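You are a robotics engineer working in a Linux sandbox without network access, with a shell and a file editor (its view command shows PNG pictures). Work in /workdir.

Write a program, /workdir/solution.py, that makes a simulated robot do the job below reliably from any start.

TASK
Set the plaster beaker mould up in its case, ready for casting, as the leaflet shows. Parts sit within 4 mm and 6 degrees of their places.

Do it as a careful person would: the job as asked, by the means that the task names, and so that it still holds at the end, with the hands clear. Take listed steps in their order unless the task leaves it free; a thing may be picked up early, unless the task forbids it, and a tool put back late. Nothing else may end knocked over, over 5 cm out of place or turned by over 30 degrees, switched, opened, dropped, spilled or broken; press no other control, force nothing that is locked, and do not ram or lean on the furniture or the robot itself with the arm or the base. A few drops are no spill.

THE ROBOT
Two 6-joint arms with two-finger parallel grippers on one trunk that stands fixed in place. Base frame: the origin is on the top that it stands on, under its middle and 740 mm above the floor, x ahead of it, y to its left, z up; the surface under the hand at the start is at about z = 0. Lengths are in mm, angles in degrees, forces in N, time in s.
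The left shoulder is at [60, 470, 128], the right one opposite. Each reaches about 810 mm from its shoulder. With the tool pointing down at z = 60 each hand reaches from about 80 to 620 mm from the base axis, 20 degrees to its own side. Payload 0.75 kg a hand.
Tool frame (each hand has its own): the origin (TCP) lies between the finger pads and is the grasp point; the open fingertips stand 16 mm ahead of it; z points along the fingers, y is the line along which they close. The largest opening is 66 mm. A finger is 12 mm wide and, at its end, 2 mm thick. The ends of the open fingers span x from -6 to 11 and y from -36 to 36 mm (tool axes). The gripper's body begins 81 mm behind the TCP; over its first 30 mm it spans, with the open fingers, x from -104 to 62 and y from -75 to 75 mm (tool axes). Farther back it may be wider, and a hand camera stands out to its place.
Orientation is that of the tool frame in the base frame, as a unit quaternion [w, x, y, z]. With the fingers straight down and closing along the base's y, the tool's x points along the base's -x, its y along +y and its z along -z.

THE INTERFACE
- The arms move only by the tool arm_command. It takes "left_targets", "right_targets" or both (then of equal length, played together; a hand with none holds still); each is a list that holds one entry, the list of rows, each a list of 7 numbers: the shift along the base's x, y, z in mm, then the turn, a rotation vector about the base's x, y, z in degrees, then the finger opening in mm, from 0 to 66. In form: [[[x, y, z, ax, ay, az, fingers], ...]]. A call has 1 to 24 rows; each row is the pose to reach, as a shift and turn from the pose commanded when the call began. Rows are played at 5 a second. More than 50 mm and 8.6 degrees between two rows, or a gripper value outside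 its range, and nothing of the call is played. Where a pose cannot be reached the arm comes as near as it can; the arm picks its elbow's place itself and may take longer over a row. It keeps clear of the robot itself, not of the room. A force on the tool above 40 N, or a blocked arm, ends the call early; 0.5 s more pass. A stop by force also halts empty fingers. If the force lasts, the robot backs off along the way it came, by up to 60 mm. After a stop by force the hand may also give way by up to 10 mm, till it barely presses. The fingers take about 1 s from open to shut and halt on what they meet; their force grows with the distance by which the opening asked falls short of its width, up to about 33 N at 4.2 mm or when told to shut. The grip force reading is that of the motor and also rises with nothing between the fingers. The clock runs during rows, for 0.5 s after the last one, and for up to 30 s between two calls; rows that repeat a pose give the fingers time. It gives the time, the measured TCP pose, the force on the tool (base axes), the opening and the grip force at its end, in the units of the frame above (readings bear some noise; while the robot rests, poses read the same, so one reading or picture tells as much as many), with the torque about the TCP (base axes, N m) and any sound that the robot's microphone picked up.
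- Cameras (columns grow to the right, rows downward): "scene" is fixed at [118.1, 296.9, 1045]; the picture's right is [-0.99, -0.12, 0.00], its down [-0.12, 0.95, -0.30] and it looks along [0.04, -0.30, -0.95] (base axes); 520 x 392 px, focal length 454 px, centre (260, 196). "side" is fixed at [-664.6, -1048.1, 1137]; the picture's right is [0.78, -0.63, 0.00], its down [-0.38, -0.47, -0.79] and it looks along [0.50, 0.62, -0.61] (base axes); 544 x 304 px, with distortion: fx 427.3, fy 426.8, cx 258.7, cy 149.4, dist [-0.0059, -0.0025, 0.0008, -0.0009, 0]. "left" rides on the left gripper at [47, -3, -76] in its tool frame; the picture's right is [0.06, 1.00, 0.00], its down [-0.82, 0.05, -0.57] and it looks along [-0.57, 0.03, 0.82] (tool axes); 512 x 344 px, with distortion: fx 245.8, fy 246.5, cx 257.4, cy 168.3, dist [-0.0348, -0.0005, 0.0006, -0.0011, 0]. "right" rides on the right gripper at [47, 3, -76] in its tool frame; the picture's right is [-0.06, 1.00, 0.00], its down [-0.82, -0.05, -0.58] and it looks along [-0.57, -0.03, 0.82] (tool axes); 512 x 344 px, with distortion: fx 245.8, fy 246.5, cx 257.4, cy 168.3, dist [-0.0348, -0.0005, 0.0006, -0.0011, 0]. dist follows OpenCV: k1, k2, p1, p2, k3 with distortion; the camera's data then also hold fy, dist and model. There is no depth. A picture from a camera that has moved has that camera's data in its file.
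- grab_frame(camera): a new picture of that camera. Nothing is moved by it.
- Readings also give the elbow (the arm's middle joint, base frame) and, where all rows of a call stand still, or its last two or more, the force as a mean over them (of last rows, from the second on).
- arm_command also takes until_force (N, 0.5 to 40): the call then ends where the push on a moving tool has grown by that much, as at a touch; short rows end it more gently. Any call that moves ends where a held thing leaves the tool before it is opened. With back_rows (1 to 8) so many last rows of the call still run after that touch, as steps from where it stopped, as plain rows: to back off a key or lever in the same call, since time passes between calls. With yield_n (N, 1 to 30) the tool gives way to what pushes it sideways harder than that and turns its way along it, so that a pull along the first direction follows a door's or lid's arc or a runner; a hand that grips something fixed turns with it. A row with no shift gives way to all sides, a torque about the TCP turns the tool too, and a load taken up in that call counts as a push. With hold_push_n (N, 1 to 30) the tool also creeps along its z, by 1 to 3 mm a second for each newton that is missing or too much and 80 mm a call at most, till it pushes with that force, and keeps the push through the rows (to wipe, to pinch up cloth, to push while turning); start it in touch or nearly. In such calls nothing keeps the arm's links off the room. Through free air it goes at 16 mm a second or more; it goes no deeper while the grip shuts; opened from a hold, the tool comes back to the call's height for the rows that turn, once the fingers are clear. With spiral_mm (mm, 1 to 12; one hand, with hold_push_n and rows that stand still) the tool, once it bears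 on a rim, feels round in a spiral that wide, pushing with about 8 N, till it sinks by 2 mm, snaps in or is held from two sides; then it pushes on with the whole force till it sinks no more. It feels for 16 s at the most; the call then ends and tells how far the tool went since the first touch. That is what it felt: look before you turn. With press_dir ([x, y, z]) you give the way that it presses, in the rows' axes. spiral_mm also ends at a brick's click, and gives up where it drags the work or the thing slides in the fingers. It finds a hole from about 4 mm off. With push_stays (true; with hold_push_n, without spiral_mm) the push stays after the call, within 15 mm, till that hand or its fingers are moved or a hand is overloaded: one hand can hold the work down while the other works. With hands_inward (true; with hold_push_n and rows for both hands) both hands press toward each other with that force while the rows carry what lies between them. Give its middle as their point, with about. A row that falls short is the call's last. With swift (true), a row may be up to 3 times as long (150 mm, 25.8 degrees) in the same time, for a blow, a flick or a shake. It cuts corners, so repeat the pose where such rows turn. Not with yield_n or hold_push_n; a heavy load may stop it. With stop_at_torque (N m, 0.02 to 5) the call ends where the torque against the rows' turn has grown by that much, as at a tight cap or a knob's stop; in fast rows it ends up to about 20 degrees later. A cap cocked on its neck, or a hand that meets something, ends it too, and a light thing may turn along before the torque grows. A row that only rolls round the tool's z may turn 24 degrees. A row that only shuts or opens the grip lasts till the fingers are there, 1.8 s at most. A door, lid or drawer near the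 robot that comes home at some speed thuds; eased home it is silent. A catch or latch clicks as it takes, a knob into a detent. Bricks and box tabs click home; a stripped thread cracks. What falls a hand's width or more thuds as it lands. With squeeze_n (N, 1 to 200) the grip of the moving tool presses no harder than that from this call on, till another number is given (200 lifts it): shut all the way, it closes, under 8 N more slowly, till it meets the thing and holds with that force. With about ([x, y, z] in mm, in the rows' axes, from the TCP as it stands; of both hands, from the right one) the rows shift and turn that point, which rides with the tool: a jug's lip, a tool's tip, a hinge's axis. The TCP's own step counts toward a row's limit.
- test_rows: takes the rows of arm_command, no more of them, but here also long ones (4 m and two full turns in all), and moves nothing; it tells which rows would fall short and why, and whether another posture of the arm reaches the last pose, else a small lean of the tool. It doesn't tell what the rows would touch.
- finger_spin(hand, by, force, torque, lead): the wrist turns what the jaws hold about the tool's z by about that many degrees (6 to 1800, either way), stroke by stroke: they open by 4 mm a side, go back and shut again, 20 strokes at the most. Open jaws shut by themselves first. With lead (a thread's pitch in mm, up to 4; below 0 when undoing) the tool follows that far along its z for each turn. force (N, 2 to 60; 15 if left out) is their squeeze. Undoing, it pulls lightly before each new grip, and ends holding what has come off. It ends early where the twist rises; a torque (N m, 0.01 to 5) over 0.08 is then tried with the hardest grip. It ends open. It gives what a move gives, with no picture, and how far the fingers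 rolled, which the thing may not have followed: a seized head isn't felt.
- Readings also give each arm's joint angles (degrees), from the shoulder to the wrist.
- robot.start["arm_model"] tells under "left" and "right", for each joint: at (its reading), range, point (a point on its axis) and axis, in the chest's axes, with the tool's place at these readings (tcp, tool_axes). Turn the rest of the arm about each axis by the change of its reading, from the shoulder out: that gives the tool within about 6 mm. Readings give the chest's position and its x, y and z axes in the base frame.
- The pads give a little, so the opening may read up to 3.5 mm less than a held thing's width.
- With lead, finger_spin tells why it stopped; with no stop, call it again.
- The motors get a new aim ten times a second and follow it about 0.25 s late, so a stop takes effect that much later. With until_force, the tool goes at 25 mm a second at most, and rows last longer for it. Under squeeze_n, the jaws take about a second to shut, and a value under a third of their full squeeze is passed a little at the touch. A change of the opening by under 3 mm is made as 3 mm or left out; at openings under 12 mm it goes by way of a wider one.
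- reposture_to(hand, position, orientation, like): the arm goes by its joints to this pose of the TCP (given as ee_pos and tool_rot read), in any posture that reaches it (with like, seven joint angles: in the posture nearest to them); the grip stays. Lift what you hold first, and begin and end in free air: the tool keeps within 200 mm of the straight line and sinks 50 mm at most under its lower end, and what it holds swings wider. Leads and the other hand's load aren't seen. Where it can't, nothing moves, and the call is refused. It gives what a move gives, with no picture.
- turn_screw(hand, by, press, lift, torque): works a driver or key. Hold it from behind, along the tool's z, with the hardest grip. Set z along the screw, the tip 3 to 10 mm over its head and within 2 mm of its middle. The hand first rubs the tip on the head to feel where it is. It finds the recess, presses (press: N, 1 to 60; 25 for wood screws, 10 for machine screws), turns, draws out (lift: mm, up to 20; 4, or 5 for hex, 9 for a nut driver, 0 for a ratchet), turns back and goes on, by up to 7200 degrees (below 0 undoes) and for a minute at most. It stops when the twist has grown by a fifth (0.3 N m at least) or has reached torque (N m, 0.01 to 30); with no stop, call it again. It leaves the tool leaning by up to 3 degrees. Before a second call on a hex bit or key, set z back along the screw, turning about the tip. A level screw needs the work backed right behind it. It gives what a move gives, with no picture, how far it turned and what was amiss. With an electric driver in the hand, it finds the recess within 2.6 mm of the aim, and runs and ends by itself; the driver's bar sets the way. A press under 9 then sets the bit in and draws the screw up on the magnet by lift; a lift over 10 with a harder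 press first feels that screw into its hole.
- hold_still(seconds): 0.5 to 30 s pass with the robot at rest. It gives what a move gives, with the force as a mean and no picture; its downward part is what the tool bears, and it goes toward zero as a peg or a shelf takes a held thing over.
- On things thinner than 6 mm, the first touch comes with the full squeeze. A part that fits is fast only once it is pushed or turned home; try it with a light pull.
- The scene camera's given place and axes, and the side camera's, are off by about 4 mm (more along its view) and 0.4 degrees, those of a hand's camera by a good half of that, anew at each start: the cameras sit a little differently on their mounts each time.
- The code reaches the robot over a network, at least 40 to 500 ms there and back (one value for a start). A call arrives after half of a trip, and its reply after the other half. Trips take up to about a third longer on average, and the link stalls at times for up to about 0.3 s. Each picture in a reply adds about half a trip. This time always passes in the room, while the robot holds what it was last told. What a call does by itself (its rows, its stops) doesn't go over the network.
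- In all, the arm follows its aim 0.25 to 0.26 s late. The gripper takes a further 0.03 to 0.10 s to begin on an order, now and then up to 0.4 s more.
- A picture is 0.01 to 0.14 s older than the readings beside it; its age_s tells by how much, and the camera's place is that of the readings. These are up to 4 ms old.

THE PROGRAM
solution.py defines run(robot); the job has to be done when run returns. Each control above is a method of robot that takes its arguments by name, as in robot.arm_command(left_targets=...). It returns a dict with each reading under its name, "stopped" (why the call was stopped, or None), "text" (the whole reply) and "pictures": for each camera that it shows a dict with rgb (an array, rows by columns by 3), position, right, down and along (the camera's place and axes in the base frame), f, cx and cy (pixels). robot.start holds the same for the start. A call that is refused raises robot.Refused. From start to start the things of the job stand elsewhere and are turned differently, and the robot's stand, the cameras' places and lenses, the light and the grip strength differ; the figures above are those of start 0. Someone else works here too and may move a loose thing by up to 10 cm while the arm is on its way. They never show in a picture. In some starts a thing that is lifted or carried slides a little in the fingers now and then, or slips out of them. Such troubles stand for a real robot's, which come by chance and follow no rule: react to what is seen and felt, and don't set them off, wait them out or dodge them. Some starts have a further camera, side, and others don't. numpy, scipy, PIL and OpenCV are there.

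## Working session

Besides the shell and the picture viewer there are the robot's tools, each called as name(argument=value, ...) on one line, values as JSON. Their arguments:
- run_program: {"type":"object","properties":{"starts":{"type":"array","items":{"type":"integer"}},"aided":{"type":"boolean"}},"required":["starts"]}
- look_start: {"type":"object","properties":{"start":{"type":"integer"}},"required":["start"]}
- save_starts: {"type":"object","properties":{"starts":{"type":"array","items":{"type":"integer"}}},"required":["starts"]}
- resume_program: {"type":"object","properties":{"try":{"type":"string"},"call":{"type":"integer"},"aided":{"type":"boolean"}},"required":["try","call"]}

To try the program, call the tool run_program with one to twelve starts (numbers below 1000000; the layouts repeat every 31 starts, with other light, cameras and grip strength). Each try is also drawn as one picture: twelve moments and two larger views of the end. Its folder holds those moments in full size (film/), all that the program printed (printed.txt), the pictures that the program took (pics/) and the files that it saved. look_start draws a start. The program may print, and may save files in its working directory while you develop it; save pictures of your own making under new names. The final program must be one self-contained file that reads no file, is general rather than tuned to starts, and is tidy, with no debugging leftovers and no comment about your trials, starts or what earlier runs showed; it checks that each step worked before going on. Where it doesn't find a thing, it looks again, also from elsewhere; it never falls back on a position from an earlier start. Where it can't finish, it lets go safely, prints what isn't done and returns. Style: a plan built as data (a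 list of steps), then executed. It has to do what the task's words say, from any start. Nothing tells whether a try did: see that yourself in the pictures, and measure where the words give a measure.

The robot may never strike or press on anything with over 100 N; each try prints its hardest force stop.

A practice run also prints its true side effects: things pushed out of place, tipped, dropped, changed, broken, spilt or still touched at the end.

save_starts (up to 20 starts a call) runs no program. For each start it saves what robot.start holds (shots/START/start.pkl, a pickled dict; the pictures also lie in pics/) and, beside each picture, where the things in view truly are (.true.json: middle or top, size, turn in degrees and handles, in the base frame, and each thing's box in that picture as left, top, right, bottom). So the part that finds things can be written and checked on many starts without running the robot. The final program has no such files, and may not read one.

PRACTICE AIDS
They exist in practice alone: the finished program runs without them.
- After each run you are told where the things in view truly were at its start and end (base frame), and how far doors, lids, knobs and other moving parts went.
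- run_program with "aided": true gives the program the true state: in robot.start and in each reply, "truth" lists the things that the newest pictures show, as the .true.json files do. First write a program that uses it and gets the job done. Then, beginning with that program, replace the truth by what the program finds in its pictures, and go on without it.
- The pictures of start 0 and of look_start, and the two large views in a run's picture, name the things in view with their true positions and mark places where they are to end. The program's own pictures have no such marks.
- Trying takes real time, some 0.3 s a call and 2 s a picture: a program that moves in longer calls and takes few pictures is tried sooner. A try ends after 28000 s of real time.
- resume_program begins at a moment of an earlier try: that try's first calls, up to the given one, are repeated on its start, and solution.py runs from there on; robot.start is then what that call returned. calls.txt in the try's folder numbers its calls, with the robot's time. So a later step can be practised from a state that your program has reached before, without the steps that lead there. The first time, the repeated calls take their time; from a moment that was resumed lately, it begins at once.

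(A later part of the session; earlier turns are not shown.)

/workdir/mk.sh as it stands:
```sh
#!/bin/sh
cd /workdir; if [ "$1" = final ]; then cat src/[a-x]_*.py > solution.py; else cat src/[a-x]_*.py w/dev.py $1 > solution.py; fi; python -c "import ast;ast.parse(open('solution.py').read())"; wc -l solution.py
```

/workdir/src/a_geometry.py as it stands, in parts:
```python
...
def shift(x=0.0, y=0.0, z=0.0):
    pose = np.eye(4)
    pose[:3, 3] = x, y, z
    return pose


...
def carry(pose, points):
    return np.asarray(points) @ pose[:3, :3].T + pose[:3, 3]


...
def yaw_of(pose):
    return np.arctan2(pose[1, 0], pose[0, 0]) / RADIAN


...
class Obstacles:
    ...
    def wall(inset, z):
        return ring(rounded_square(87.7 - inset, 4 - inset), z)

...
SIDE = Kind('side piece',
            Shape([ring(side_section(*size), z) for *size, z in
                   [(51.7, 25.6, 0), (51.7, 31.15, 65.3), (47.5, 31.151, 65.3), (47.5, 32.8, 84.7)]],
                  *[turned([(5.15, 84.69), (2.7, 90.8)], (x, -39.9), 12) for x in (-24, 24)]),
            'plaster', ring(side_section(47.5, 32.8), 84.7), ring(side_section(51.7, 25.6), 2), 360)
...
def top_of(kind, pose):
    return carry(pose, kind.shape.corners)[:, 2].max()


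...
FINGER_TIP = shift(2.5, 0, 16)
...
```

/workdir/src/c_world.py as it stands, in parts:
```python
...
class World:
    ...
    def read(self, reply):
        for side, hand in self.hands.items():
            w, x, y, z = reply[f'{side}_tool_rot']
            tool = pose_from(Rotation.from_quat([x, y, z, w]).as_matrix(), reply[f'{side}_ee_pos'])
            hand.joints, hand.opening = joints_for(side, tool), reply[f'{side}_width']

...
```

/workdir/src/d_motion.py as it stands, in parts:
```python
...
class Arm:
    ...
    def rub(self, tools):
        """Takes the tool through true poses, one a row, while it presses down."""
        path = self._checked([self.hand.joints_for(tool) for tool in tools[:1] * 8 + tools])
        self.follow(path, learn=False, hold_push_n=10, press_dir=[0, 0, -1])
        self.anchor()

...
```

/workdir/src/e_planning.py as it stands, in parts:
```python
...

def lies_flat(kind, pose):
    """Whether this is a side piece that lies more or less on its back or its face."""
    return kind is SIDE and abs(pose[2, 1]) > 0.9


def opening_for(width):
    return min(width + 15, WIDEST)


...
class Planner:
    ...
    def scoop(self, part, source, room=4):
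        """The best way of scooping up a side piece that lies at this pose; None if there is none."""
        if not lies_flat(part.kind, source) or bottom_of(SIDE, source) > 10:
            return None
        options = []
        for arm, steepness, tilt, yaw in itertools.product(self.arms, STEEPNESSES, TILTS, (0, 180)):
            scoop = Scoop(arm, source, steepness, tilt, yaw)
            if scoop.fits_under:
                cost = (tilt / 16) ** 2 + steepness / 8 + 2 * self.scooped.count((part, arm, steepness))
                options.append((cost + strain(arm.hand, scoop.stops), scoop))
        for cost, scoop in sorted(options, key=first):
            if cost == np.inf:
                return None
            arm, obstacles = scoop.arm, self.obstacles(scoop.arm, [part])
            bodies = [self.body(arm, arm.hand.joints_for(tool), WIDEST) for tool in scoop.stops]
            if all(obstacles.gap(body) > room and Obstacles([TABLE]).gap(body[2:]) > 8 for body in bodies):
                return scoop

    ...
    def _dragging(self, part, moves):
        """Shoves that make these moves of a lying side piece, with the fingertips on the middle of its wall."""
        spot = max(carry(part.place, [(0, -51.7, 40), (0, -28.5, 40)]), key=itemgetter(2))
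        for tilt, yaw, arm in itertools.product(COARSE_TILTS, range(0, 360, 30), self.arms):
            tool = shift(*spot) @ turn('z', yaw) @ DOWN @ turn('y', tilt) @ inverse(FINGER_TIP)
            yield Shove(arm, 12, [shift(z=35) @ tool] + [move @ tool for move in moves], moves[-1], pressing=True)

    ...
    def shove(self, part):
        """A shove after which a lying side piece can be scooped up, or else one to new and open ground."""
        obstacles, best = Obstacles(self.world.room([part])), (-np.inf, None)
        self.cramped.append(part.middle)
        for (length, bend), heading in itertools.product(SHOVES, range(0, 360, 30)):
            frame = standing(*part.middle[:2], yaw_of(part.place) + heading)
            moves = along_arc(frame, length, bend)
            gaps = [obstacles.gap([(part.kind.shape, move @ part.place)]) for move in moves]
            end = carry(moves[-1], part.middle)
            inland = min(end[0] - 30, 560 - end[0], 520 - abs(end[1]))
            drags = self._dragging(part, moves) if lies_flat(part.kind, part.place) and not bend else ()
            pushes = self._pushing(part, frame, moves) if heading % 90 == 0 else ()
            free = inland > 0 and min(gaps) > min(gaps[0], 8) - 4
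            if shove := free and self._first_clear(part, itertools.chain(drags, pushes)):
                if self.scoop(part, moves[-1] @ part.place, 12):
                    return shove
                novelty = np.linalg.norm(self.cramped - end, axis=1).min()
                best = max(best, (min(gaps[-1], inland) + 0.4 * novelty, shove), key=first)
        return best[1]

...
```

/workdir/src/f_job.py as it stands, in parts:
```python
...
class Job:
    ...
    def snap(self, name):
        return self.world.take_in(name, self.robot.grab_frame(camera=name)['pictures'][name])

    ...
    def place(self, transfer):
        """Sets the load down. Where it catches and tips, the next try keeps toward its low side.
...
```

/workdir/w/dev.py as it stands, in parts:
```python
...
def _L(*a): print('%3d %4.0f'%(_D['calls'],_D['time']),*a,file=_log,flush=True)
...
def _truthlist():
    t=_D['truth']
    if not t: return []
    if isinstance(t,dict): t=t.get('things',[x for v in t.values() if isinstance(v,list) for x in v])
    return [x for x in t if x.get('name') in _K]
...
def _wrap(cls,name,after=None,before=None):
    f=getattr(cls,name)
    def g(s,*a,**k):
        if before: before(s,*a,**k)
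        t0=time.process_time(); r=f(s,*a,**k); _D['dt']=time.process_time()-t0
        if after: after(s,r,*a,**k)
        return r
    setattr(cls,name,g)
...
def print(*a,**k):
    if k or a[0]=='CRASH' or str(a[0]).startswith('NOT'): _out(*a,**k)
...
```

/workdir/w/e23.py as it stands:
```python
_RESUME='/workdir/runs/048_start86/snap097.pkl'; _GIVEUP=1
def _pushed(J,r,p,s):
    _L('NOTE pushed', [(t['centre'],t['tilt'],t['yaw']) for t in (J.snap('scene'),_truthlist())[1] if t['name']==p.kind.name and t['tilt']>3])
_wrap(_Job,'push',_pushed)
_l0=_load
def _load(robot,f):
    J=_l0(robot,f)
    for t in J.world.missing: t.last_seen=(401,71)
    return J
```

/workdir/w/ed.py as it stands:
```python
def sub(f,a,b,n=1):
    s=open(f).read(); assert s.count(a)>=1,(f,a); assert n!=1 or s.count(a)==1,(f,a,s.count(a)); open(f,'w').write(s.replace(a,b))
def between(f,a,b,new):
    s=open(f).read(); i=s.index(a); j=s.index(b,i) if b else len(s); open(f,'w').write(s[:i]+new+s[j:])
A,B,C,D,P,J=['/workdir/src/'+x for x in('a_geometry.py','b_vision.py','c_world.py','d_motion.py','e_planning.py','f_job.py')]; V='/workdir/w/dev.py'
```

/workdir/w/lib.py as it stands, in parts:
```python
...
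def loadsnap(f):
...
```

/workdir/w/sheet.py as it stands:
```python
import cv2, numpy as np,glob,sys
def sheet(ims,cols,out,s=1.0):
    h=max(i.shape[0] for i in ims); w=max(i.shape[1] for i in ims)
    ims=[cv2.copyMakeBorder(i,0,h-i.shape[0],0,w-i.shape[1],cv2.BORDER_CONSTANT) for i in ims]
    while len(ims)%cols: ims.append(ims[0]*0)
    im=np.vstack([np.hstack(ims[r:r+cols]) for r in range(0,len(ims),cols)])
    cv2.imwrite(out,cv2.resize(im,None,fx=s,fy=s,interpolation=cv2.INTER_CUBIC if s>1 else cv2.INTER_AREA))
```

View /workdir/w/a.png

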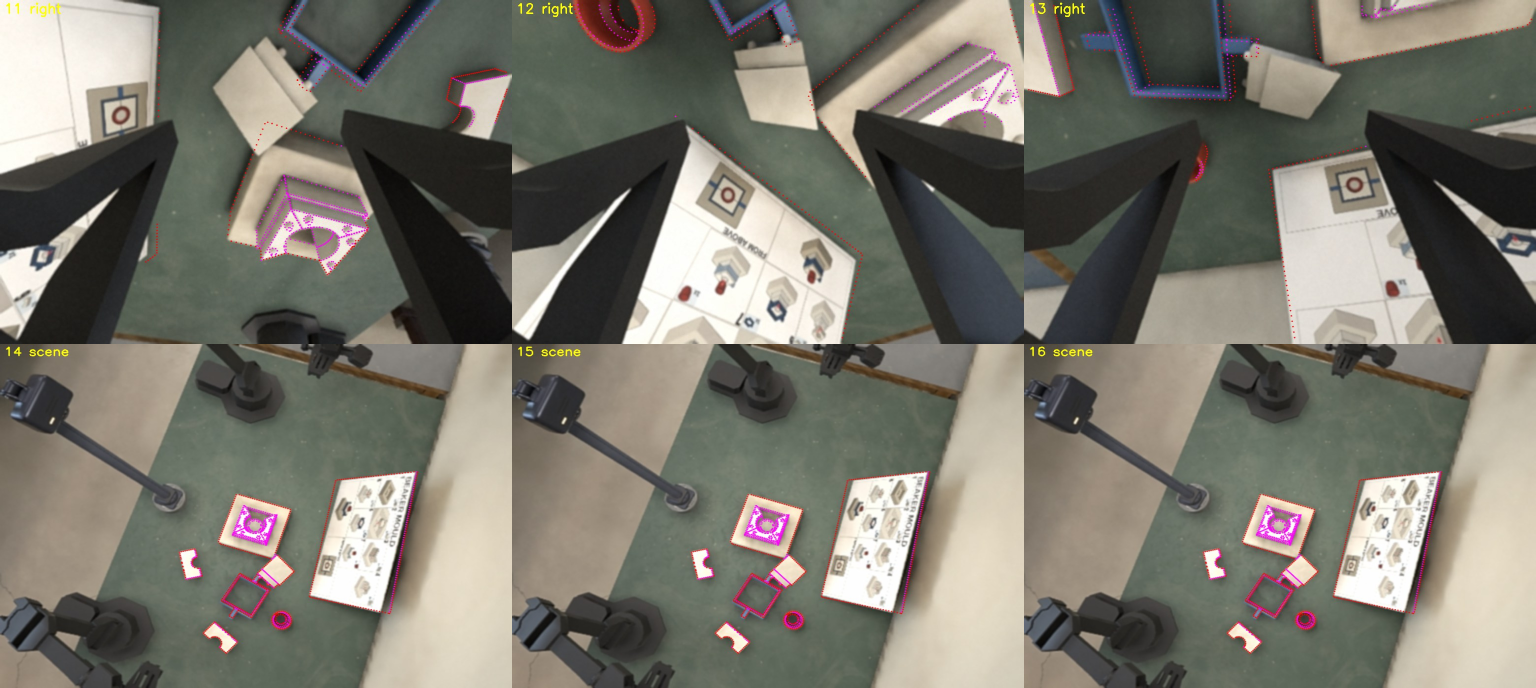

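```bash
cd /workdir && python - <<'E'
exec(open('w/ed.py').read())
sub(P,'''        """Shoves that make these moves of a lying side piece, with the fingertips on the middle of its wall."""
        spot = max(carry(part.place, [(0, -51.7, 40), (0, -28.5, 40)]), key=itemgetter(2))
''','''        """Shoves that make these moves of a lying side piece, by pressing on its wall where that lays it flat."""
        spots = carry(shift(z=8) @ part.place, [(35 * part.place[2, 0], -51.7, 40), (0, -28.5, 40)])
        spot = max(spots, key=itemgetter(2))
''')
sub(P,"if lies_flat(part.kind, part.place) and not bend else ()","if part.kind is SIDE and abs(part.place[2, 2]) < 0.5 and not bend else ()")
sub(P,"drags = self._dragging(part, moves) if part.kind is SIDE and abs(part.place[2, 2]) < 0.5 and not bend else ()","drags = self._dragging(part, moves) if lying and not bend else ()")
sub(P,"        self.cramped.append(part.middle)\n","        lying = part.kind is SIDE and abs(part.place[2, 2]) < 0.5\n        self.cramped.append(part.middle)\n")
between(P,"def lies_flat(","def opening_for(","")
sub(P,"if not lies_flat(part.kind, source) or bottom_of","if part.kind is not SIDE or abs(source[2, 1]) < 0.9 or bottom_of")
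sub(D,"tools[:1] * 8 + tools","tools[:1] * 14 + tools")
E
sed -i "s#048_start86/snap097#049_start86/snap046#" w/e23.py; ./mk.sh w/e23.py; ls runs/049_start86/snap04*;  sed -n '348,351p' runs/049_start86/calls.txt
python - <<'E'
exec(open('/workdir/w/lib.py').read())
J=loadsnap('runs/049_start86/snap046.pkl'); W=J.world
p=[t for t in W.known if t.kind is SIDE and not t.parent][0]
s=J.planner.shove(p); print(s and (s.arm.side,s.opening,carry(s.move,p.middle),yaw_of(s.move)))
E
```

```text
2401 solution.py
runs/049_start86/snap047.pkl
runs/049_start86/snap048.pkl
runs/049_start86/snap049.pkl
348 1110.8 s grab_frame
349 1146.1 s arm_command
350 1147.1 s arm_command
351 1157.5 s grab_frameTraceback (most recent call last):
  File "<stdin>", line 2, in <module>
  File "<string>", line 8, in loadsnap
FileNotFoundError: [Errno 2] No such file or directory: 'runs/049_start86/snap046.pkl'
```

resume_program(try="049_start86", call=349, aided=true)

```text
start 86: the program ran to its end; ended at 1146 s after 0 calls; force stops 0; side effects: none; picture: runs/050_start86/film.png
truly, at the start (base frame, mm): foot piece middle [202.0, 166.0, 13.0], turned 176.0 degrees; side piece middle [221.0, 318.0, 46.0], turned 7.0 degrees; side piece middle [360.0, 208.0, 46.0], turned 140.0 degrees; side piece middle [-3.0, 134.0, 46.0], turned 102.0 degrees; side piece middle [301.0, 446.0, 46.0], turned -26.0 degrees; collar half middle [161.0, -177.0, 12.0], turned -51.0 degrees; collar half middle [352.0, -357.0, 12.0], turned 163.0 degrees; mould band middle [360.0, -199.0, 16.0], turned -96.0 degrees; filling cup middle [491.0, -225.0, 25.0], turned -78.0 degrees; mould case middle [284.0, 24.0, 31.0], turned -82.0 degrees; leaflet middle [594.0, 110.0, 133.0],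 turned -80.0 degrees
truly, at the end (base frame, mm): foot piece middle [284.0, 24.0, 33.0], turned 93.0 degrees; side piece middle [249.0, 20.0, 74.0], turned -83.0 degrees; side piece middle [399.0, -88.0, 25.0], turned 162.0 degrees; side piece middle [319.0, 28.0, 74.0], turned 97.0 degrees; side piece middle [288.0, -12.0, 74.0], turned 8.0 degrees; collar half middle [161.0, -177.0, 12.0], turned -51.0 degrees; collar half middle [352.0, -357.0, 12.0], turned 163.0 degrees; mould band middle [359.0, -204.0, 16.0], turned -95.0 degrees; filling cup middle [491.0, -225.0, 25.0], turned -78.0 degrees
CRASH ion.py", line 2360, in _load
    S=pickle.load(open(f,'rb')); now=robot.start; robot.start=S['start']; J=_Job(robot); W=J.world; _D.update(job=J,start0=S['start'],last=now)
                  ~~~~^^^^^^^^
FileNotFoundError: [Errno 2] No such file or directory: '/workdir/runs/049_start86/snap046.pkl'
```

```bash
cd /workdir && r=$(ls -d runs/*_start86 | tail -1); grep "NOTE\|SETBACK\|CRASH\|END" $r/log.txt | cut -c1-200 | tail -20
```

```text
  0    0 CRASH         ~~~~^^^^^^^^^^^^^^^
  0    0 END
```

```bash
cd /workdir && sed -i "s#snap046#snap047#" w/e23.py; ./mk.sh w/e23.py
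```

```text
2401 solution.py
```

resume_program(try="049_start86", call=350, aided=true)

```text
start 86: the program ran to its end; ended at 3361 s after 575 calls; force stops 0; side effects: none; picture: runs/051_start86/film.png
truly, at the start (base frame, mm): foot piece middle [202.0, 166.0, 13.0], turned 176.0 degrees; side piece middle [221.0, 318.0, 46.0], turned 7.0 degrees; side piece middle [360.0, 208.0, 46.0], turned 140.0 degrees; side piece middle [-3.0, 134.0, 46.0], turned 102.0 degrees; side piece middle [301.0, 446.0, 46.0], turned -26.0 degrees; collar half middle [161.0, -177.0, 12.0], turned -51.0 degrees; collar half middle [352.0, -357.0, 12.0], turned 163.0 degrees; mould band middle [360.0, -199.0, 16.0], turned -96.0 degrees; filling cup middle [491.0, -225.0, 25.0], turned -78.0 degrees; mould case middle [284.0, 24.0, 31.0], turned -82.0 degrees; leaflet middle [594.0, 110.0, 133.0], turned -80.0 degrees
truly, at the end (base frame, mm): foot piece middle [284.0, 24.0, 33.0], turned 93.0 degrees; side piece middle [249.0, 20.0, 74.0], turned -83.0 degrees; side piece middle [397.0, -88.0, 25.0], turned 161.0 degrees; side piece middle [319.0, 28.0, 74.0], turned 97.0 degrees; side piece middle [288.0, -12.0, 74.0], turned 8.0 degrees; collar half middle [161.0, -177.0, 12.0], turned -51.0 degrees; collar half middle [352.0, -357.0, 12.0], turned 163.0 degrees; mould band middle [359.0, -205.0, 16.0], turned -95.0 degrees; filling cup middle [491.0, -225.0, 25.0], turned -78.0 degrees
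CRASH lost part
```

```bash
cd /workdir && r=$(ls -d runs/*_start86 | tail -1); grep "NOTE\|SETBACK\|CRASH\|END" $r/log.txt | cut -c1-200 | tail -20
```

```text
351 2457 NOTE closely 17s side 2 [ 605  289] False [] TRUE []
353 2481 NOTE closely 0s side 0 [ 605  289] False [] TRUE []
359 2498 NOTE closely 17s side 2 [ 605  290] False [] TRUE []
361 2522 NOTE closely 0s side 0 [ 605  290] False [] TRUE []
417 2706 NOTE closely 14s side 2 [ 605  289] False [] TRUE []
419 2727 NOTE closely 0s side 0 [ 605  289] False [] TRUE []
425 2744 NOTE closely 17s side 2 [ 605  290] False [] TRUE []
427 2768 NOTE closely 0s side 0 [ 605  290] False [] TRUE []
483 2953 NOTE closely 19s side 2 [ 605  289] False [] TRUE []
485 2979 NOTE closely 0s side 0 [ 605  289] False [] TRUE []
485 2979 SETBACK the side piece does not stay in its place
491 2997 NOTE closely 16s side 2 [ 605  290] False [] TRUE []
493 3020 NOTE closely 0s side 0 [ 605  290] False [] TRUE []
554 3219 NOTE closely 129s side 4 [ 278   32] False [] TRUE [([249.0, 20.0, 74.0], 0, -83.0), ([319.0, 28.0, 74.0], 0, 97.0), ([288.0, -12.0, 74.0], 0, 8.0)]
566 3286 NOTE closely 129s side 4 [ 278   32] False [] TRUE [([249.0, 20.0, 74.0], 0, -83.0), ([319.0, 28.0, 74.0], 0, 97.0), ([288.0, -12.0, 74.0], 0, 8.0)]
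573 3338 NOTE closely 16s side 2 [ 605  289] False [] TRUE []
575 3361 NOTE closely 0s side 0 [ 605  289] False [] TRUE []
575 3361 SETBACK not found: side piece
575 3361 CRASH lost part
575 3361 END
```

```bash
cd /workdir && head -42 runs/051_start86/log.txt | cut -c1-190; python - <<'E'
exec(open('/workdir/w/sheet.py').read())
ims=[cv2.resize(cv2.imread('runs/051_start86/ov%03d.jpg'%n),(620,468),interpolation=cv2.INTER_AREA) for n in(1,3)]
sheet(ims,2,'/workdir/w/a.png',1.0)
E
```

```text
  3 1150 STEP the left side piece into the case
  4 1150   pic1 scene 0.1s ca1:155/69/100
  4 1150 NOTE shove 8s [391.8 -80.5  24.5] 162 ('right', True, array([ 544.1, -129.4,   24.5]), '162')
  7 1167   slide miss [-2.1 -0.7 -0.1 -0.1  0.0  0.2] F [ 7.5  8.6  2.7] w 11.8
 11 1180   slide miss [ 1.8  0.4  4.6  0.1 -0.5  0.2] F [ 8.2  7.4  0.8] w 11.8
 14 1188 NOTE pushed [([397.0, -88.0, 25.0], 90, 161.0)]
 15 1188   pic2 scene 0.1s ca1:155/66/100
 15 1188   find 3.3s missing ['side piece'] leaflet [571.4 116.2 -76.9] []
 15 1188   pic3 scene 0.1s ca1:155/67/100
 18 1202   pic4 right 0.1s ba2:91/34/22?
 21 1210   pic5 right 0.1s ca1:41/28/76!
 24 1217   pic6 right 0.0s 
 27 1225   pic7 right 0.1s ca1:47/55/40
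 27 1225 NOTE closely 40s side 4 [ 545 -130] False [] TRUE []
 29 1265 NOTE closely 0s side 0 [ 545 -130] False [] TRUE []
 32 1271   pic8 right 0.1s 
 32 1271   find 0.9s missing ['side piece'] leaflet [571.4 116.2 -76.9] [([598.0, 110.0], -78.0)]
 32 1271   pic9 right 0.0s 
 37 1287   pic10 right 0.1s 
 37 1287   find 1.3s missing ['side piece'] leaflet [571.4 116.2 -76.9] []
 37 1287   pic11 right 0.1s 
 41 1301   pic12 right 0.1s 
 41 1301   find 1.1s missing ['side piece'] leaflet [571.4 116.2 -76.9] []
 41 1301   pic13 right 0.1s 
 44 1312   pic14 right 0.1s ca1:27/72/87
 44 1312   find 2.2s missing ['side piece'] leaflet [571.4 116.2 -76.9] [([598.0, 110.0], -78.0)]
 44 1312   pic15 right 0.1s ca1:27/72/87
 48 1326   pic16 right 0.1s ca1:128/91/85 ba2:71/35/40?
 48 1326   find 1.4s missing ['side piece'] leaflet [571.4 116.2 -76.9] [([598.0, 110.0], -78.0)]
 48 1326   pic17 right 0.1s ca1:128/90/85 ba2:69/31/40?
 53 1341   pic18 right 0.1s ca1:50/75/78
 53 1341   find 1.0s missing ['side piece'] leaflet [571.4 116.2 -76.9] []
 53 1341   pic19 right 0.1s ca1:50/75/79
 58 1356   pic20 right 0.1s ca1:30/71/90
 58 1356   find 1.0s missing ['side piece'] leaflet [571.4 116.2 -76.9] []
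 58 1356   pic21 right 0.1s ca1:30/71/90
 62 1369   pic22 right 0.1s 
 62 1369   find 1.1s missing ['side piece'] leaflet [571.4 116.2 -76.9] []
 62 1369   pic23 right 0.1s 
 66 1381   pic24 left 0.1s ca1:99/92/79
 66 1381   find 1.2s missing ['side piece'] leaflet [571.4 116.2 -76.9] []
 66 1381   pic25 left 0.1s ca1:99/92/79
```

View /workdir/w/a.png

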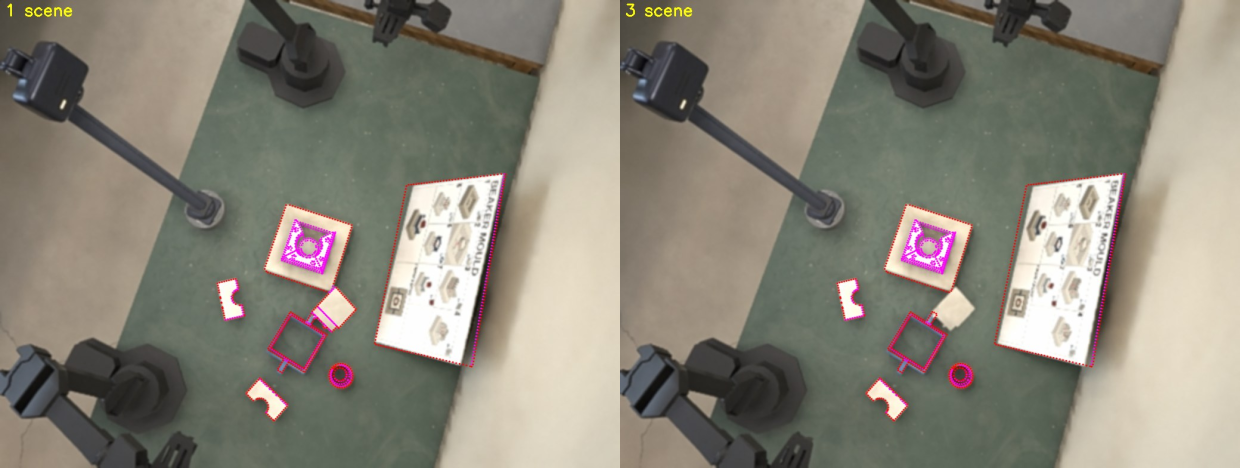

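```bash
cd /workdir && python - <<'E'
import pickle,numpy as np
s,rec=pickle.load(open('runs/051_start86/rec.pkl','rb'))
for n,kw,r in rec[5:11]:
    print(n,{k:(np.round(v[0][-1],1),len(v[0])) if 'targets' in k else v for k,v in kw.items()},r['time'],r['right_ee_pos'],r['right_force'],[l for l in r['text'].split('\n') if not l.startswith(('left','right','chest','time'))])
exec(open('/workdir/w/lib.py').read())
J=loadsnap('runs/049_start86/snap047.pkl'); W=J.world
p=[t for t in W.known if t.kind is SIDE and not t.parent][0]
print(p.place); s=J.planner.shove(p); print(s.tools[1]@FINGER_TIP, top_of(SIDE,p.place))
E
```

```text
arm_command {'right_targets': (array([-1.6, -0.3,  6. ,  0.6, -0.2, -0.2, 12. ]), 4)} 1164.9 [391.8, -77.3, 111.4] [-1.4, -2.4, -2.6] []
arm_command {'right_targets': (array([  0.6,   0.7, -34.8,   0.1,  -0.1,   0.1,  12. ]), 9)} 1167.3 [394.0, -76.9, 76.9] [7.5, 8.6, 2.7] []
arm_command {'right_targets': (array([ 56.4, -19.6,  -7.3,  -0.9,   0.6,  -0.3,  12. ]), 24), 'hold_push_n': 10, 'press_dir': [0, 0, -1]} 1172.6 [445.3, -98.8, 22.0] [-8.3, -8.9, 1.2] []
arm_command {'right_targets': (array([ 96.6, -31.4,  12. ,   0.3,  -1.2,  -0. ,  12. ]), 17), 'hold_push_n': 10, 'press_dir': [0, 0, -1]} 1176.6 [540.9, -123.2, 18.3] [-3.5, -0.5, 2.4] []
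reposture_to {'hand': 'right', 'position': [544.5303102852213, -120.72158930518894, 37.051100482364035], 'orientation': [0.1612923610204162, 0.015227924197760328, 0.9866475952179707, 0.016715485385777246]} 1177.4 [541.7, -124.5, 18.6] [4.3, 3.1, -0.2] []
arm_command {'right_targets': (array([-0.8, -2.9, 64.2, -0.1, -0.1, -0.5, 12. ]), 12)} 1180.3 [540.1, -125.1, 78.0] [8.2, 7.4, 0.8] []
[[ -0.7  -0.6  -0.3 384. ]
 [  0.2   0.2  -0.9 -29.1]
 [  0.7  -0.7  -0.   -1.4]
 [  0.    0.    0.    1. ]]
[[ -1.   -0.    0.3 387.5]
 [  0.    1.   -0.  -72.7]
 [ -0.3   0.   -1.   60.5]
 [  0.    0.    0.    1. ]] 71.62304485676862
```

```bash
cd /workdir && python - <<'E'
exec(open('w/ed.py').read())
sub(P,'''by pressing on its wall where that lays it flat."""
        spots = carry(shift(z=8) @ part.place, [(35 * part.place[2, 0], -51.7, 40), (0, -28.5, 40)])
        spot = max(spots, key=itemgetter(2))
''','''with the fingertips on the middle of its wall."""
        spot = max(carry(shift(z=8) @ part.place, [(0, -51.7, 40), (0, -28.5, 40)]), key=itemgetter(2))
''')
sub(P,"if lying and not bend else ()","if lies_flat(part.kind, part.place) and not bend else ()")
sub(P,"        lying = part.kind is SIDE and abs(part.place[2, 2]) < 0.5\n","")
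sub(P,"def opening_for(",'''def lies_flat(kind, pose):
    """Whether this is a side piece that lies more or less on its back or its face."""
    return kind is SIDE and abs(pose[2, 1]) > 0.9


def opening_for(''')
sub(P,"if part.kind is not SIDE or abs(source[2, 1]) < 0.9 or bottom_of","if not lies_flat(part.kind, source) or bottom_of")
E
cat > w/e25.py <<'E'
_GIVEUP=1
def _pushed(J,r,p,s):
    _L('NOTE pushed', [(t['centre'],t['tilt'],t['yaw']) for t in (J.snap('scene'),_truthlist())[1] if t['name']==p.kind.name and t['tilt']>3])
_wrap(_Job,'push',_pushed)
E
./mk.sh w/e25.py; cat w/slips.py | head -20; for r in runs/03[2468]_*; do n=$(cat $r/printed.txt $r/log.txt 2>/dev/null | grep -c "left the tool\|not in the fingers"); [ $n -gt 0 ] && echo -n "$(basename $r):$n "; done
```

```text
2399 solution.py
import pickle,glob,sys,numpy as np,os
def things(t):
    if not t: return []
    if isinstance(t,dict): t=t.get('things',[x for v in t.values() if isinstance(v,list) for x in v])
    return t
N={'side piece':'side piece','collar half':'collar half','foot piece':'foot piece','filling cup':'filling cup','band':'mould band'}
n=0
for d in sorted(sum([glob.glob('runs/%s_*'%a) for a in sys.argv[1:]],[])):
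    if not os.path.exists(d+'/rec.pkl'): continue
    s,rec=pickle.load(open(d+'/rec.pkl','rb')); n+=1
    for k,(nm,kw,r) in enumerate(rec):
        if 'left the tool' in (r.get('stopped') or ''):
            side='left' if 'left_targets' in kw else 'right'; load=[l for l in r.get('load') or [] if l]
            p=np.array(r[side+'_ee_pos']); p0=np.array(rec[k-2][2].get(side+'_ee_pos',rec[k-1][2].get(side+'_ee_pos',[0,0,0])))
            t=next((things(q.get('truth')) for a,b,q in rec[k:] if a=='grab_frame' and b['camera']=='scene'),[])
            c=[x for x in t if load and x['name']==N[load[0]]]
            c=c and min(c,key=lambda x:np.hypot(*(np.array(x['centre'][:2])-p[:2])))
            print(d[5:],k,load,'from',p0.round(),'at',p.round(),'->',c and (c['centre'],c['tilt']))
print(n,'runs')
032_start82:1 036_start100:1 036_start97:2 038_start108:2 038_start113:1 038_start115:1 038_start119:3 
```

run_program(starts=[100,108,97,119], aided=true)

```text
start 100: the program ran to its end; ended at 976 s after 388 calls; force stops 0; side effects: none; picture: runs/052_start100/film.png
truly, at the start (base frame, mm): foot piece middle [420.0, 98.0, 13.0], turned 117.0 degrees; side piece middle [146.0, 161.0, 46.0], turned 155.0 degrees; side piece middle [266.0, 174.0, 46.0], turned -81.0 degrees; side piece middle [427.0, 196.0, 46.0], turned 5.0 degrees; side piece middle [443.0, 301.0, 46.0], turned 134.0 degrees; collar half middle [105.0, -148.0, 12.0], turned -27.0 degrees; collar half middle [265.0, -460.0, 12.0], turned -71.0 degrees; mould band middle [385.0, -272.0, 16.0], turned 22.0 degrees; filling cup middle [457.0, -12.0, 25.0], turned -114.0 degrees; mould case middle [305.0, -59.0, 31.0], turned -87.0 degrees; leaflet middle [644.0,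 -122.0, 133.0], turned -84.0 degrees
truly, at the end (base frame, mm): foot piece middle [305.0, -59.0, 33.0], turned -60.0 degrees; side piece middle [341.0, -58.0, 74.0], turned 93.0 degrees; side piece middle [305.0, -24.0, 74.0], turned -177.0 degrees; side piece middle [270.0, -62.0, 74.0], turned -87.0 degrees; side piece middle [307.0, -95.0, 74.0], turned 3.0 degrees; collar half middle [282.0, -61.0, 125.0], turned -87.0 degrees; collar half middle [329.0, -58.0, 125.0], turned 93.0 degrees; mould band middle [306.0, -59.0, 110.0], turned 93.0 degrees; filling cup middle [306.0, -59.0, 148.0], turned -172.0 degrees

start 108: the program ran to its end; ended at 1186 s after 412 calls; force stops 0; side effects: none; picture: runs/052_start108/film.png
truly, at the start (base frame, mm): foot piece middle [129.0, 124.0, 13.0], turned -42.0 degrees; side piece middle [280.0, 178.0, 46.0], turned 36.0 degrees; side piece middle [380.0, 329.0, 46.0], turned -158.0 degrees; side piece middle [359.0, 84.0, 46.0], turned -7.0 degrees; side piece middle [481.0, 228.0, 46.0], turned 75.0 degrees; collar half middle [223.0, -208.0, 12.0], turned -101.0 degrees; collar half middle [299.0, -392.0, 12.0], turned -160.0 degrees; mould band middle [453.0, -402.0, 16.0], turned 64.0 degrees; filling cup middle [473.0, -117.0, 25.0], turned -12.0 degrees; mould case middle [316.0, -42.0, 31.0], turned -93.0 degrees; leaflet middle [648.0, -44.0, 133.0], turned -97.0 degrees
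truly, at the end (base frame, mm): foot piece middle [315.0, -42.0, 33.0], turned -14.0 degrees; side piece middle [351.0, -44.0, 74.0], turned 87.0 degrees; side piece middle [280.0, -41.0, 74.0], turned -93.0 degrees; side piece middle [317.0, -7.0, 74.0], turned 177.0 degrees; side piece middle [313.0, -77.0, 74.0], turned -3.0 degrees; collar half middle [340.0, -43.0, 125.0], turned 87.0 degrees; collar half middle [291.0, -41.0, 125.0], turned -93.0 degrees; mould band middle [316.0, -41.0, 110.0], turned 87.0 degrees; filling cup middle [317.0, -42.0, 148.0], turned -104.0 degrees

start 97: the program ran to its end; ended at 1253 s after 473 calls; force stops 0; side effects: none; picture: runs/052_start97/film.png
truly, at the start (base frame, mm): foot piece middle [240.0, 115.0, 13.0], turned -9.0 degrees; side piece middle [181.0, 291.0, 46.0], turned 52.0 degrees; side piece middle [101.0, 144.0, 46.0], turned 153.0 degrees; side piece middle [349.0, 188.0, 46.0], turned 47.0 degrees; side piece middle [446.0, 190.0, 46.0], turned 99.0 degrees; collar half middle [316.0, -277.0, 12.0], turned 177.0 degrees; collar half middle [42.0, -261.0, 12.0], turned -17.0 degrees; mould band middle [350.0, -410.0, 16.0], turned -32.0 degrees; filling cup middle [440.0, -3.0, 25.0], turned 64.0 degrees; mould case middle [255.0, -82.0, 31.0], turned -98.0 degrees; leaflet middle [591.0, -93.0, 133.0], turned -96.0 degrees
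truly, at the end (base frame, mm): foot piece middle [255.0, -82.0, 33.0], turned 73.0 degrees; side piece middle [219.0, -78.0, 74.0], turned -98.0 degrees; side piece middle [249.0, -118.0, 74.0], turned -8.0 degrees; side piece middle [260.0, -47.0, 74.0], turned 172.0 degrees; side piece middle [290.0, -88.0, 74.0], turned 82.0 degrees; collar half middle [231.0, -80.0, 125.0], turned -98.0 degrees; collar half middle [279.0, -87.0, 125.0], turned 82.0 degrees; mould band middle [255.0, -82.0, 110.0], turned -98.0 degrees; filling cup middle [257.0, -83.0, 148.0], turned -30.0 degrees

start 119: the program ran to its end; ended at 1080 s after 457 calls; force stops 0; side effects: none; picture: runs/052_start119/film.png
truly, at the start (base frame, mm): foot piece middle [537.0, 332.0, 13.0], turned 161.0 degrees; side piece middle [151.0, 105.0, 46.0], turned 34.0 degrees; side piece middle [198.0, 347.0, 46.0], turned 37.0 degrees; side piece middle [552.0, 181.0, 46.0], turned 0.0 degrees; side piece middle [463.0, 54.0, 46.0], turned -90.0 degrees; collar half middle [130.0, -151.0, 12.0], turned 46.0 degrees; collar half middle [176.0, -301.0, 12.0], turned -65.0 degrees; mould band middle [370.0, -300.0, 16.0], turned -51.0 degrees; filling cup middle [241.0, -130.0, 25.0], turned 154.0 degrees; mould case middle [327.0, 15.0, 31.0], turned -97.0 degrees; leaflet middle [632.0, -99.0, 133.0], turned -100.0 degrees
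truly, at the end (base frame, mm): foot piece middle [327.0, 15.0, 33.0], turned 63.0 degrees; side piece middle [291.0, 19.0, 74.0], turned -97.0 degrees; side piece middle [363.0, 10.0, 74.0], turned 83.0 degrees; side piece middle [322.0, -20.0, 74.0], turned -7.0 degrees; side piece middle [331.0, 49.0, 74.0], turned 173.0 degrees; collar half middle [303.0, 18.0, 125.0], turned -97.0 degrees; collar half middle [350.0, 12.0, 125.0], turned 83.0 degrees; mould band middle [327.0, 16.0, 110.0], turned -97.0 degrees; filling cup middle [327.0, 16.0, 148.0], turned 177.0 degrees
```

```bash
cd /workdir && for r in runs/052*; do echo == $r; grep "NOTE\|SETBACK\|CRASH\|END" $r/log.txt | cut -c1-170 | tail -16; done
```

```text
== runs/052_start100
388  976 END
== runs/052_start108
412 1186 END
== runs/052_start119
157  380 SETBACK the left arm cannot reach that far
457 1080 END
== runs/052_start97
196  504 SETBACK stopped in row 8 (left hand): the held thing left the tool; the commanded pose is now the measured one
210  549 NOTE closely 45s side 4 [ 219  140] True [] TRUE [([215.0, 140.0, 15.0], 94, 125.0)]
256  691 NOTE scoop left 93 38 -8 0 [ 218.8  139.7   14.1]
473 1253 END
```

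```bash
cd /workdir && for f in 052_start119 047_start88 047_start89; do echo == $f; grep -B14 -m1 "cannot reach" runs/$f/log.txt | cut -c1-175; done; grep -c "STALL" runs/052*/log.txt runs/047*/log.txt runs/045*/log.txt | tr '\n' ' '
```

```text
== 052_start119
146  359   pic67 left 0.3s ca1:135/77/98 si5:228/67/74 | chg [ 0.5 -0.3 -1.0 -1.0 -2.2 -0.3] err [-1.4 -0.4  0.8 -0.2] tilt 3
146  359   pic68 right 0.2s ca1:137/79/29 si5:98/84/85 | chg [ 0.2  0.1  0.2 -0.0 -0.3 -0.0] err [-1.2 -0.4  1.0 -0.2] tilt 3
146  359   lower to (0, 2.5, 22.5, 2.4) [-1.0  0.4] at [  1.5   1.6  27.7] max 30.1 rot [-1.1 -2.4 -0.2] F [-1.2 -0.8  2.8]
146  359   STALL side piece 1.3 [  1.5   1.6  27.7]
147  362   slide miss [ 0.5  0.2  2.5 -0.2  0.0  0.1] F [ 1.7 -5.6 -0.6] w 22.4
148  365   slide miss [ 0.0  0.0  4.4 -0.1 -0.1 -0.2] F [-0.9  1.8 -4.3] w 22.4
150  365   pic69 left 0.4s ca1:125/84/97 si5:223/84/74 | chg [ 0.2 -0.0 -0.3 -0.6 -1.1 -0.2] err [-1.0 -0.2 -0.2 -0.1] tilt 2
150  365   pic70 right 0.3s ca1:137/78/26 si5:133/84/71 | chg [ 0.2  0.3  0.3  0.2 -0.2  0.0] err [-0.9  0.0  0.1 -0.1] tilt 2
152  369   trim  miss [ 0.3 -0.5  2.4  0.5  0.2 -0.0]
156  377   pic71 left 0.3s ca1:109/81/93 si5:289/69/81 | chg [ 0.9 -0.2 -0.6 -0.5 -2.7 -0.1] err [-0.5  0.3  0.5 -0.1] tilt 4
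156  377   pic72 right 0.2s ca1:134/82/30 si5:113/81/71 | chg [-0.1  0.1  0.1  0.1  0.0 -0.0] err [-0.6  0.4  0.6 -0.1] tilt 4
156  377   lower to (0, 2.5, 22.5, 2.4) [-1.3  0.6] at [  2.3   3.6  28.3] max 31.1 rot [-0.8 -2.9 -0.2] F [-3.0  5.9 -1.6]
156  377   STALL side piece 1.7 [  2.3   3.6  28.3]
157  380   slide miss [ 0.1  0.0 -6.2  0.3  0.2 -0.2] F [ 2.0 -1.8 -0.2] w 22.4
157  380 SETBACK the left arm cannot reach that far
== 047_start88
182  483   slide miss [-0.5 -0.8 -2.9  0.2  0.1 -0.0] F [-3.9  6.7 -5.2] w 22.9
183  485   slide miss [-0.8 -1.2  5.8 -0.2 -0.2  0.1] F [  7.5 -14.3   1.9] w 22.9
185  485   pic103 left 0.3s ca1:155/76/98 si5:247/76/76 | chg [ 0.1 -0.3 -0.1 -0.6 -0.1 -0.2] err [-1.1  0.2 -0.0 -0.3] tilt 1
185  485   pic104 right 0.2s ca1:134/79/29 si5:130/89/82 | chg [ 0.1  0.2  0.1  0.2 -0.2  0.0] err [-1.0  0.4  0.0 -0.3] tilt 1
186  488   slide miss [ 1.0 -1.8  1.9 -0.2 -0.0 -0.2] F [  6.8 -15.0   2.4] w 22.9
187  490   slide miss [ 0.9 -0.9  2.2 -0.5 -0.1  0.1] F [-3.4  7.9 -5.3] w 22.9
189  490   pic105 left 0.3s ca1:149/82/98 si5:245/82/76 | chg [ 0.0 -0.1 -0.0 -0.4 -0.1 -0.1] err [-0.7  0.0  0.0 -0.2]
189  490   pic106 right 0.2s ca1:136/78/29 si5:121/92/84 | chg [ 0.1  0.2  0.1  0.2 -0.1  0.0] err [-0.6  0.2  0.2 -0.2]
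190  493   trim  miss [ 0.4  0.4 -1.7  0.2  0.2 -0.0]
194  502   pic107 left 0.3s ca1:148/77/98 si5:317/62/84 | chg [ 0.6 -0.2 -1.1 -0.6 -3.5 -0.4] err [-0.8  0.3 -0.0 -0.3] tilt 5
194  502   pic108 right 0.2s ca1:132/80/28 si5:120/86/79 | chg [ 0.1  0.0  0.2 -0.1 -0.1 -0.0] err [-0.7  0.4  0.2 -0.3] tilt 5
194  502   lower to (0, 2.5, 22.5, 2.4) [-1.5  0.5] at [  3.8   5.0  30.8] max 34.3 rot [-0.3 -3.8 -0.3] F [ 3.7 -5.2  1.2]
194  502   STALL side piece 2.2 [  3.8   5.0  30.8]
195  505   slide miss [-0.5 -0.2  5.7 -0.6 -0.2  0.1] F [  7.4 -15.2   2.1] w 22.9
195  505 SETBACK the left arm cannot reach that far
== 047_start89
533 1700   pic197 right 0.3s ca1:52/95/84 si7:228/88/79 | chg [ 0.6 -0.2 -0.6 -0.8 -2.7 -0.2] err [-0.9 -0.6  0.3 -0.1] tilt 3
533 1700   pic198 left 0.2s ca1:85/76/83 si7:146/81/90 | chg [-0.0  0.1  0.2  0.1 -0.0 -0.0] err [-1.0 -0.5  0.4 -0.1] tilt 3
533 1700   lower to (0, 2.5, 22.5, 2.4) [-0.6  0.0] at [  0.9   2.8  27.1] max 29.7 rot [-0.5 -2.8 -0.1] F [  7.3  10.9   9.8]
533 1700   STALL side piece 1.3 [  0.9   2.8  27.1]
534 1704   slide miss [ 0.2  0.8  2.6  0.2  0.0 -0.0] F [-1.4 -2.8 -3.9] w 22.4
535 1706   slide miss [ 0.0  0.8  1.5  0.2  0.1 -0.1] F [  8.7  13.8   2.4] w 22.4
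537 1706   pic199 right 0.2s ca1:26/100/99 si7:227/88/78 | chg [ 0.1 -0.1 -0.2 -0.4 -0.2 -0.0] err [-1.2 -0.4 -0.1 -0.9]
537 1706   pic200 left 0.1s ca1:86/73/85 si7:154/83/93 | chg [-0.0  0.1  0.2  0.2 -0.0 -0.0] err [-1.3 -0.3  0.1 -0.9]
537 1706   trim  miss [ 0.4 -0.1  1.3 -0.2  0.2 -0.1]
541 1717   pic201 right 0.3s ca1:52/70/69 si7:292/92/85 | chg [ 0.7 -0.3 -0.5 -0.8 -3.5 -0.2] err [-1.0 -0.3 -0.1  0.0] tilt 4
541 1717   pic202 left 0.2s ca1:86/73/83 si7:146/83/89 | chg [-0.1  0.1  0.1  0.1  0.0 -0.0] err [-1.1 -0.2  0.1 -0.0] tilt 4
541 1717   lower to (0, 2.5, 22.5, 2.4) [-1.3  0.2] at [  2.4   2.9  27.7] max 31.1 rot [-0.8 -3.5 -0.1] F [ 6.7  8.9  8.0]
541 1717   STALL side piece 1.7 [  2.4   2.9  27.7]
542 1721   slide miss [ 0.3 -1.0  1.7 -0.1 -0.3  0.0] F [ 1.1  1.7 -2.0] w 22.4
542 1721 SETBACK the right arm cannot reach that far
runs/052_start100/log.txt:0 runs/052_start108/log.txt:1 runs/052_start119/log.txt:4 runs/052_start97/log.txt:0 runs/047_start84/log.txt:0 runs/047_start85/log.txt:1 runs/047_start86/log.txt:0 runs/047_start87/log.txt:0 runs/047_start88/log.txt:3 runs/047_start89/log.txt:3 runs/045_start78/log.txt:0 runs/045_start79/log.txt:3 runs/045_start80/log.txt:0 runs/045_start81/log.txt:0 runs/045_start82/log.txt:4 runs/045_start83/log.txt:0 
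```

```bash
cd /workdir && python - <<'E'
import glob,re,numpy as np
rows=[]
for f in sorted(glob.glob('runs/0[345]*/log.txt')):
    if f<'runs/032': continue
    L=open(f).read().split('\n'); step=''
    for i,l in enumerate(L):
        if 'STEP' in l: step=l.split()[4]
        if 'lower to (0, 2.5, 22.5' in l:
            n=[float(x) for x in re.findall(r'-?\d+\.\d',l.split(')')[1])]
            rows.append((f[5:-8],step,'STALL' in L[i+1],n))
print(len(rows),sum(r[2] for r in rows))
print(np.histogram([r[3][5] for r in rows],np.arange(19,37))[0])
for r in rows:
    if r[2]: print(r[0],r[1],r[3][:9])
E
```

```text
Traceback (most recent call last):
  File "<stdin>", line 7, in <module>
IndexError: list index out of range
```

```bash
cd /workdir && cat > w/t68.py <<'E'
import glob,re,sys,numpy as np
rows=[]
for f in sorted(glob.glob('runs/0[3456]*/log.txt')):
    if f<'runs/'+sys.argv[1]: continue
    L=open(f).read().split('\n'); step=''
    for i,l in enumerate(L):
        if 'STEP the' in l: step=l.split('STEP')[1].split()[1]
        if 'lower to (0, 2.5, 22.5' in l:
            n=[float(x) for x in re.findall(r'-?\d+\.\d',l.split(')')[1])]
            rows.append((f[5:-8],step,'STALL' in L[i+1],n))
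print(len(rows),sum(r[2] for r in rows))
print(np.histogram([r[3][5] for r in rows],np.arange(19,37))[0])
for r in rows:
    if r[2]: print(r[0],r[1],*r[3][:9])
E
python w/t68.py 032
```

```text
123 18
[14 19 30 13 10  5  3  0  3  1  5  5  4  1  0  1  0]
040_start75 far 0.0 0.0 0.9 0.3 22.0 25.5 -1.2 -3.6 -0.3
040_start77 near 0.0 0.0 2.8 3.8 26.6 31.2 -1.3 -4.7 -1.0
043_start74 far 0.0 0.0 1.9 0.5 24.8 30.0 -0.5 -5.7 0.1
043_start74 far -1.0 0.2 1.7 1.7 26.9 30.0 -1.2 -3.2 -0.5
043_start74 far -1.5 0.5 2.3 3.1 28.0 31.2 -0.8 -3.3 -0.4
045_start79 right 0.0 0.0 1.1 0.1 24.8 29.1 -0.8 -4.6 -0.1
045_start79 right -1.0 0.3 2.1 1.4 25.7 30.0 -1.2 -4.5 -0.4
045_start79 right -1.5 0.5 3.6 3.9 30.4 32.7 -0.5 -2.5 -0.2
047_start88 right 0.0 0.0 1.0 -0.3 25.5 29.3 -1.8 -3.8 -0.4
047_start88 right -1.0 0.6 2.1 3.0 27.8 30.7 -0.4 -3.0 -0.4
047_start88 right -1.5 0.5 3.8 5.0 30.8 34.3 -0.3 -3.8 -0.3
047_start89 far 0.0 0.0 0.7 2.9 28.1 29.8 -0.1 -1.8 0.2
047_start89 far -0.6 0.0 0.9 2.8 27.1 29.7 -0.5 -2.8 -0.1
047_start89 far -1.3 0.2 2.4 2.9 27.7 31.1 -0.8 -3.5 -0.1
052_start108 left 0.0 0.0 0.0 1.7 28.4 28.5 0.2 -0.1 0.1
052_start119 right -1.0 0.4 1.5 1.6 27.7 30.1 -1.1 -2.4 -0.2
052_start119 right -1.3 0.6 2.3 3.6 28.3 31.1 -0.8 -2.9 -0.2
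052_start119 right 0.0 0.0 1.5 0.8 25.4 29.8 -2.0 -4.3 -0.2
```

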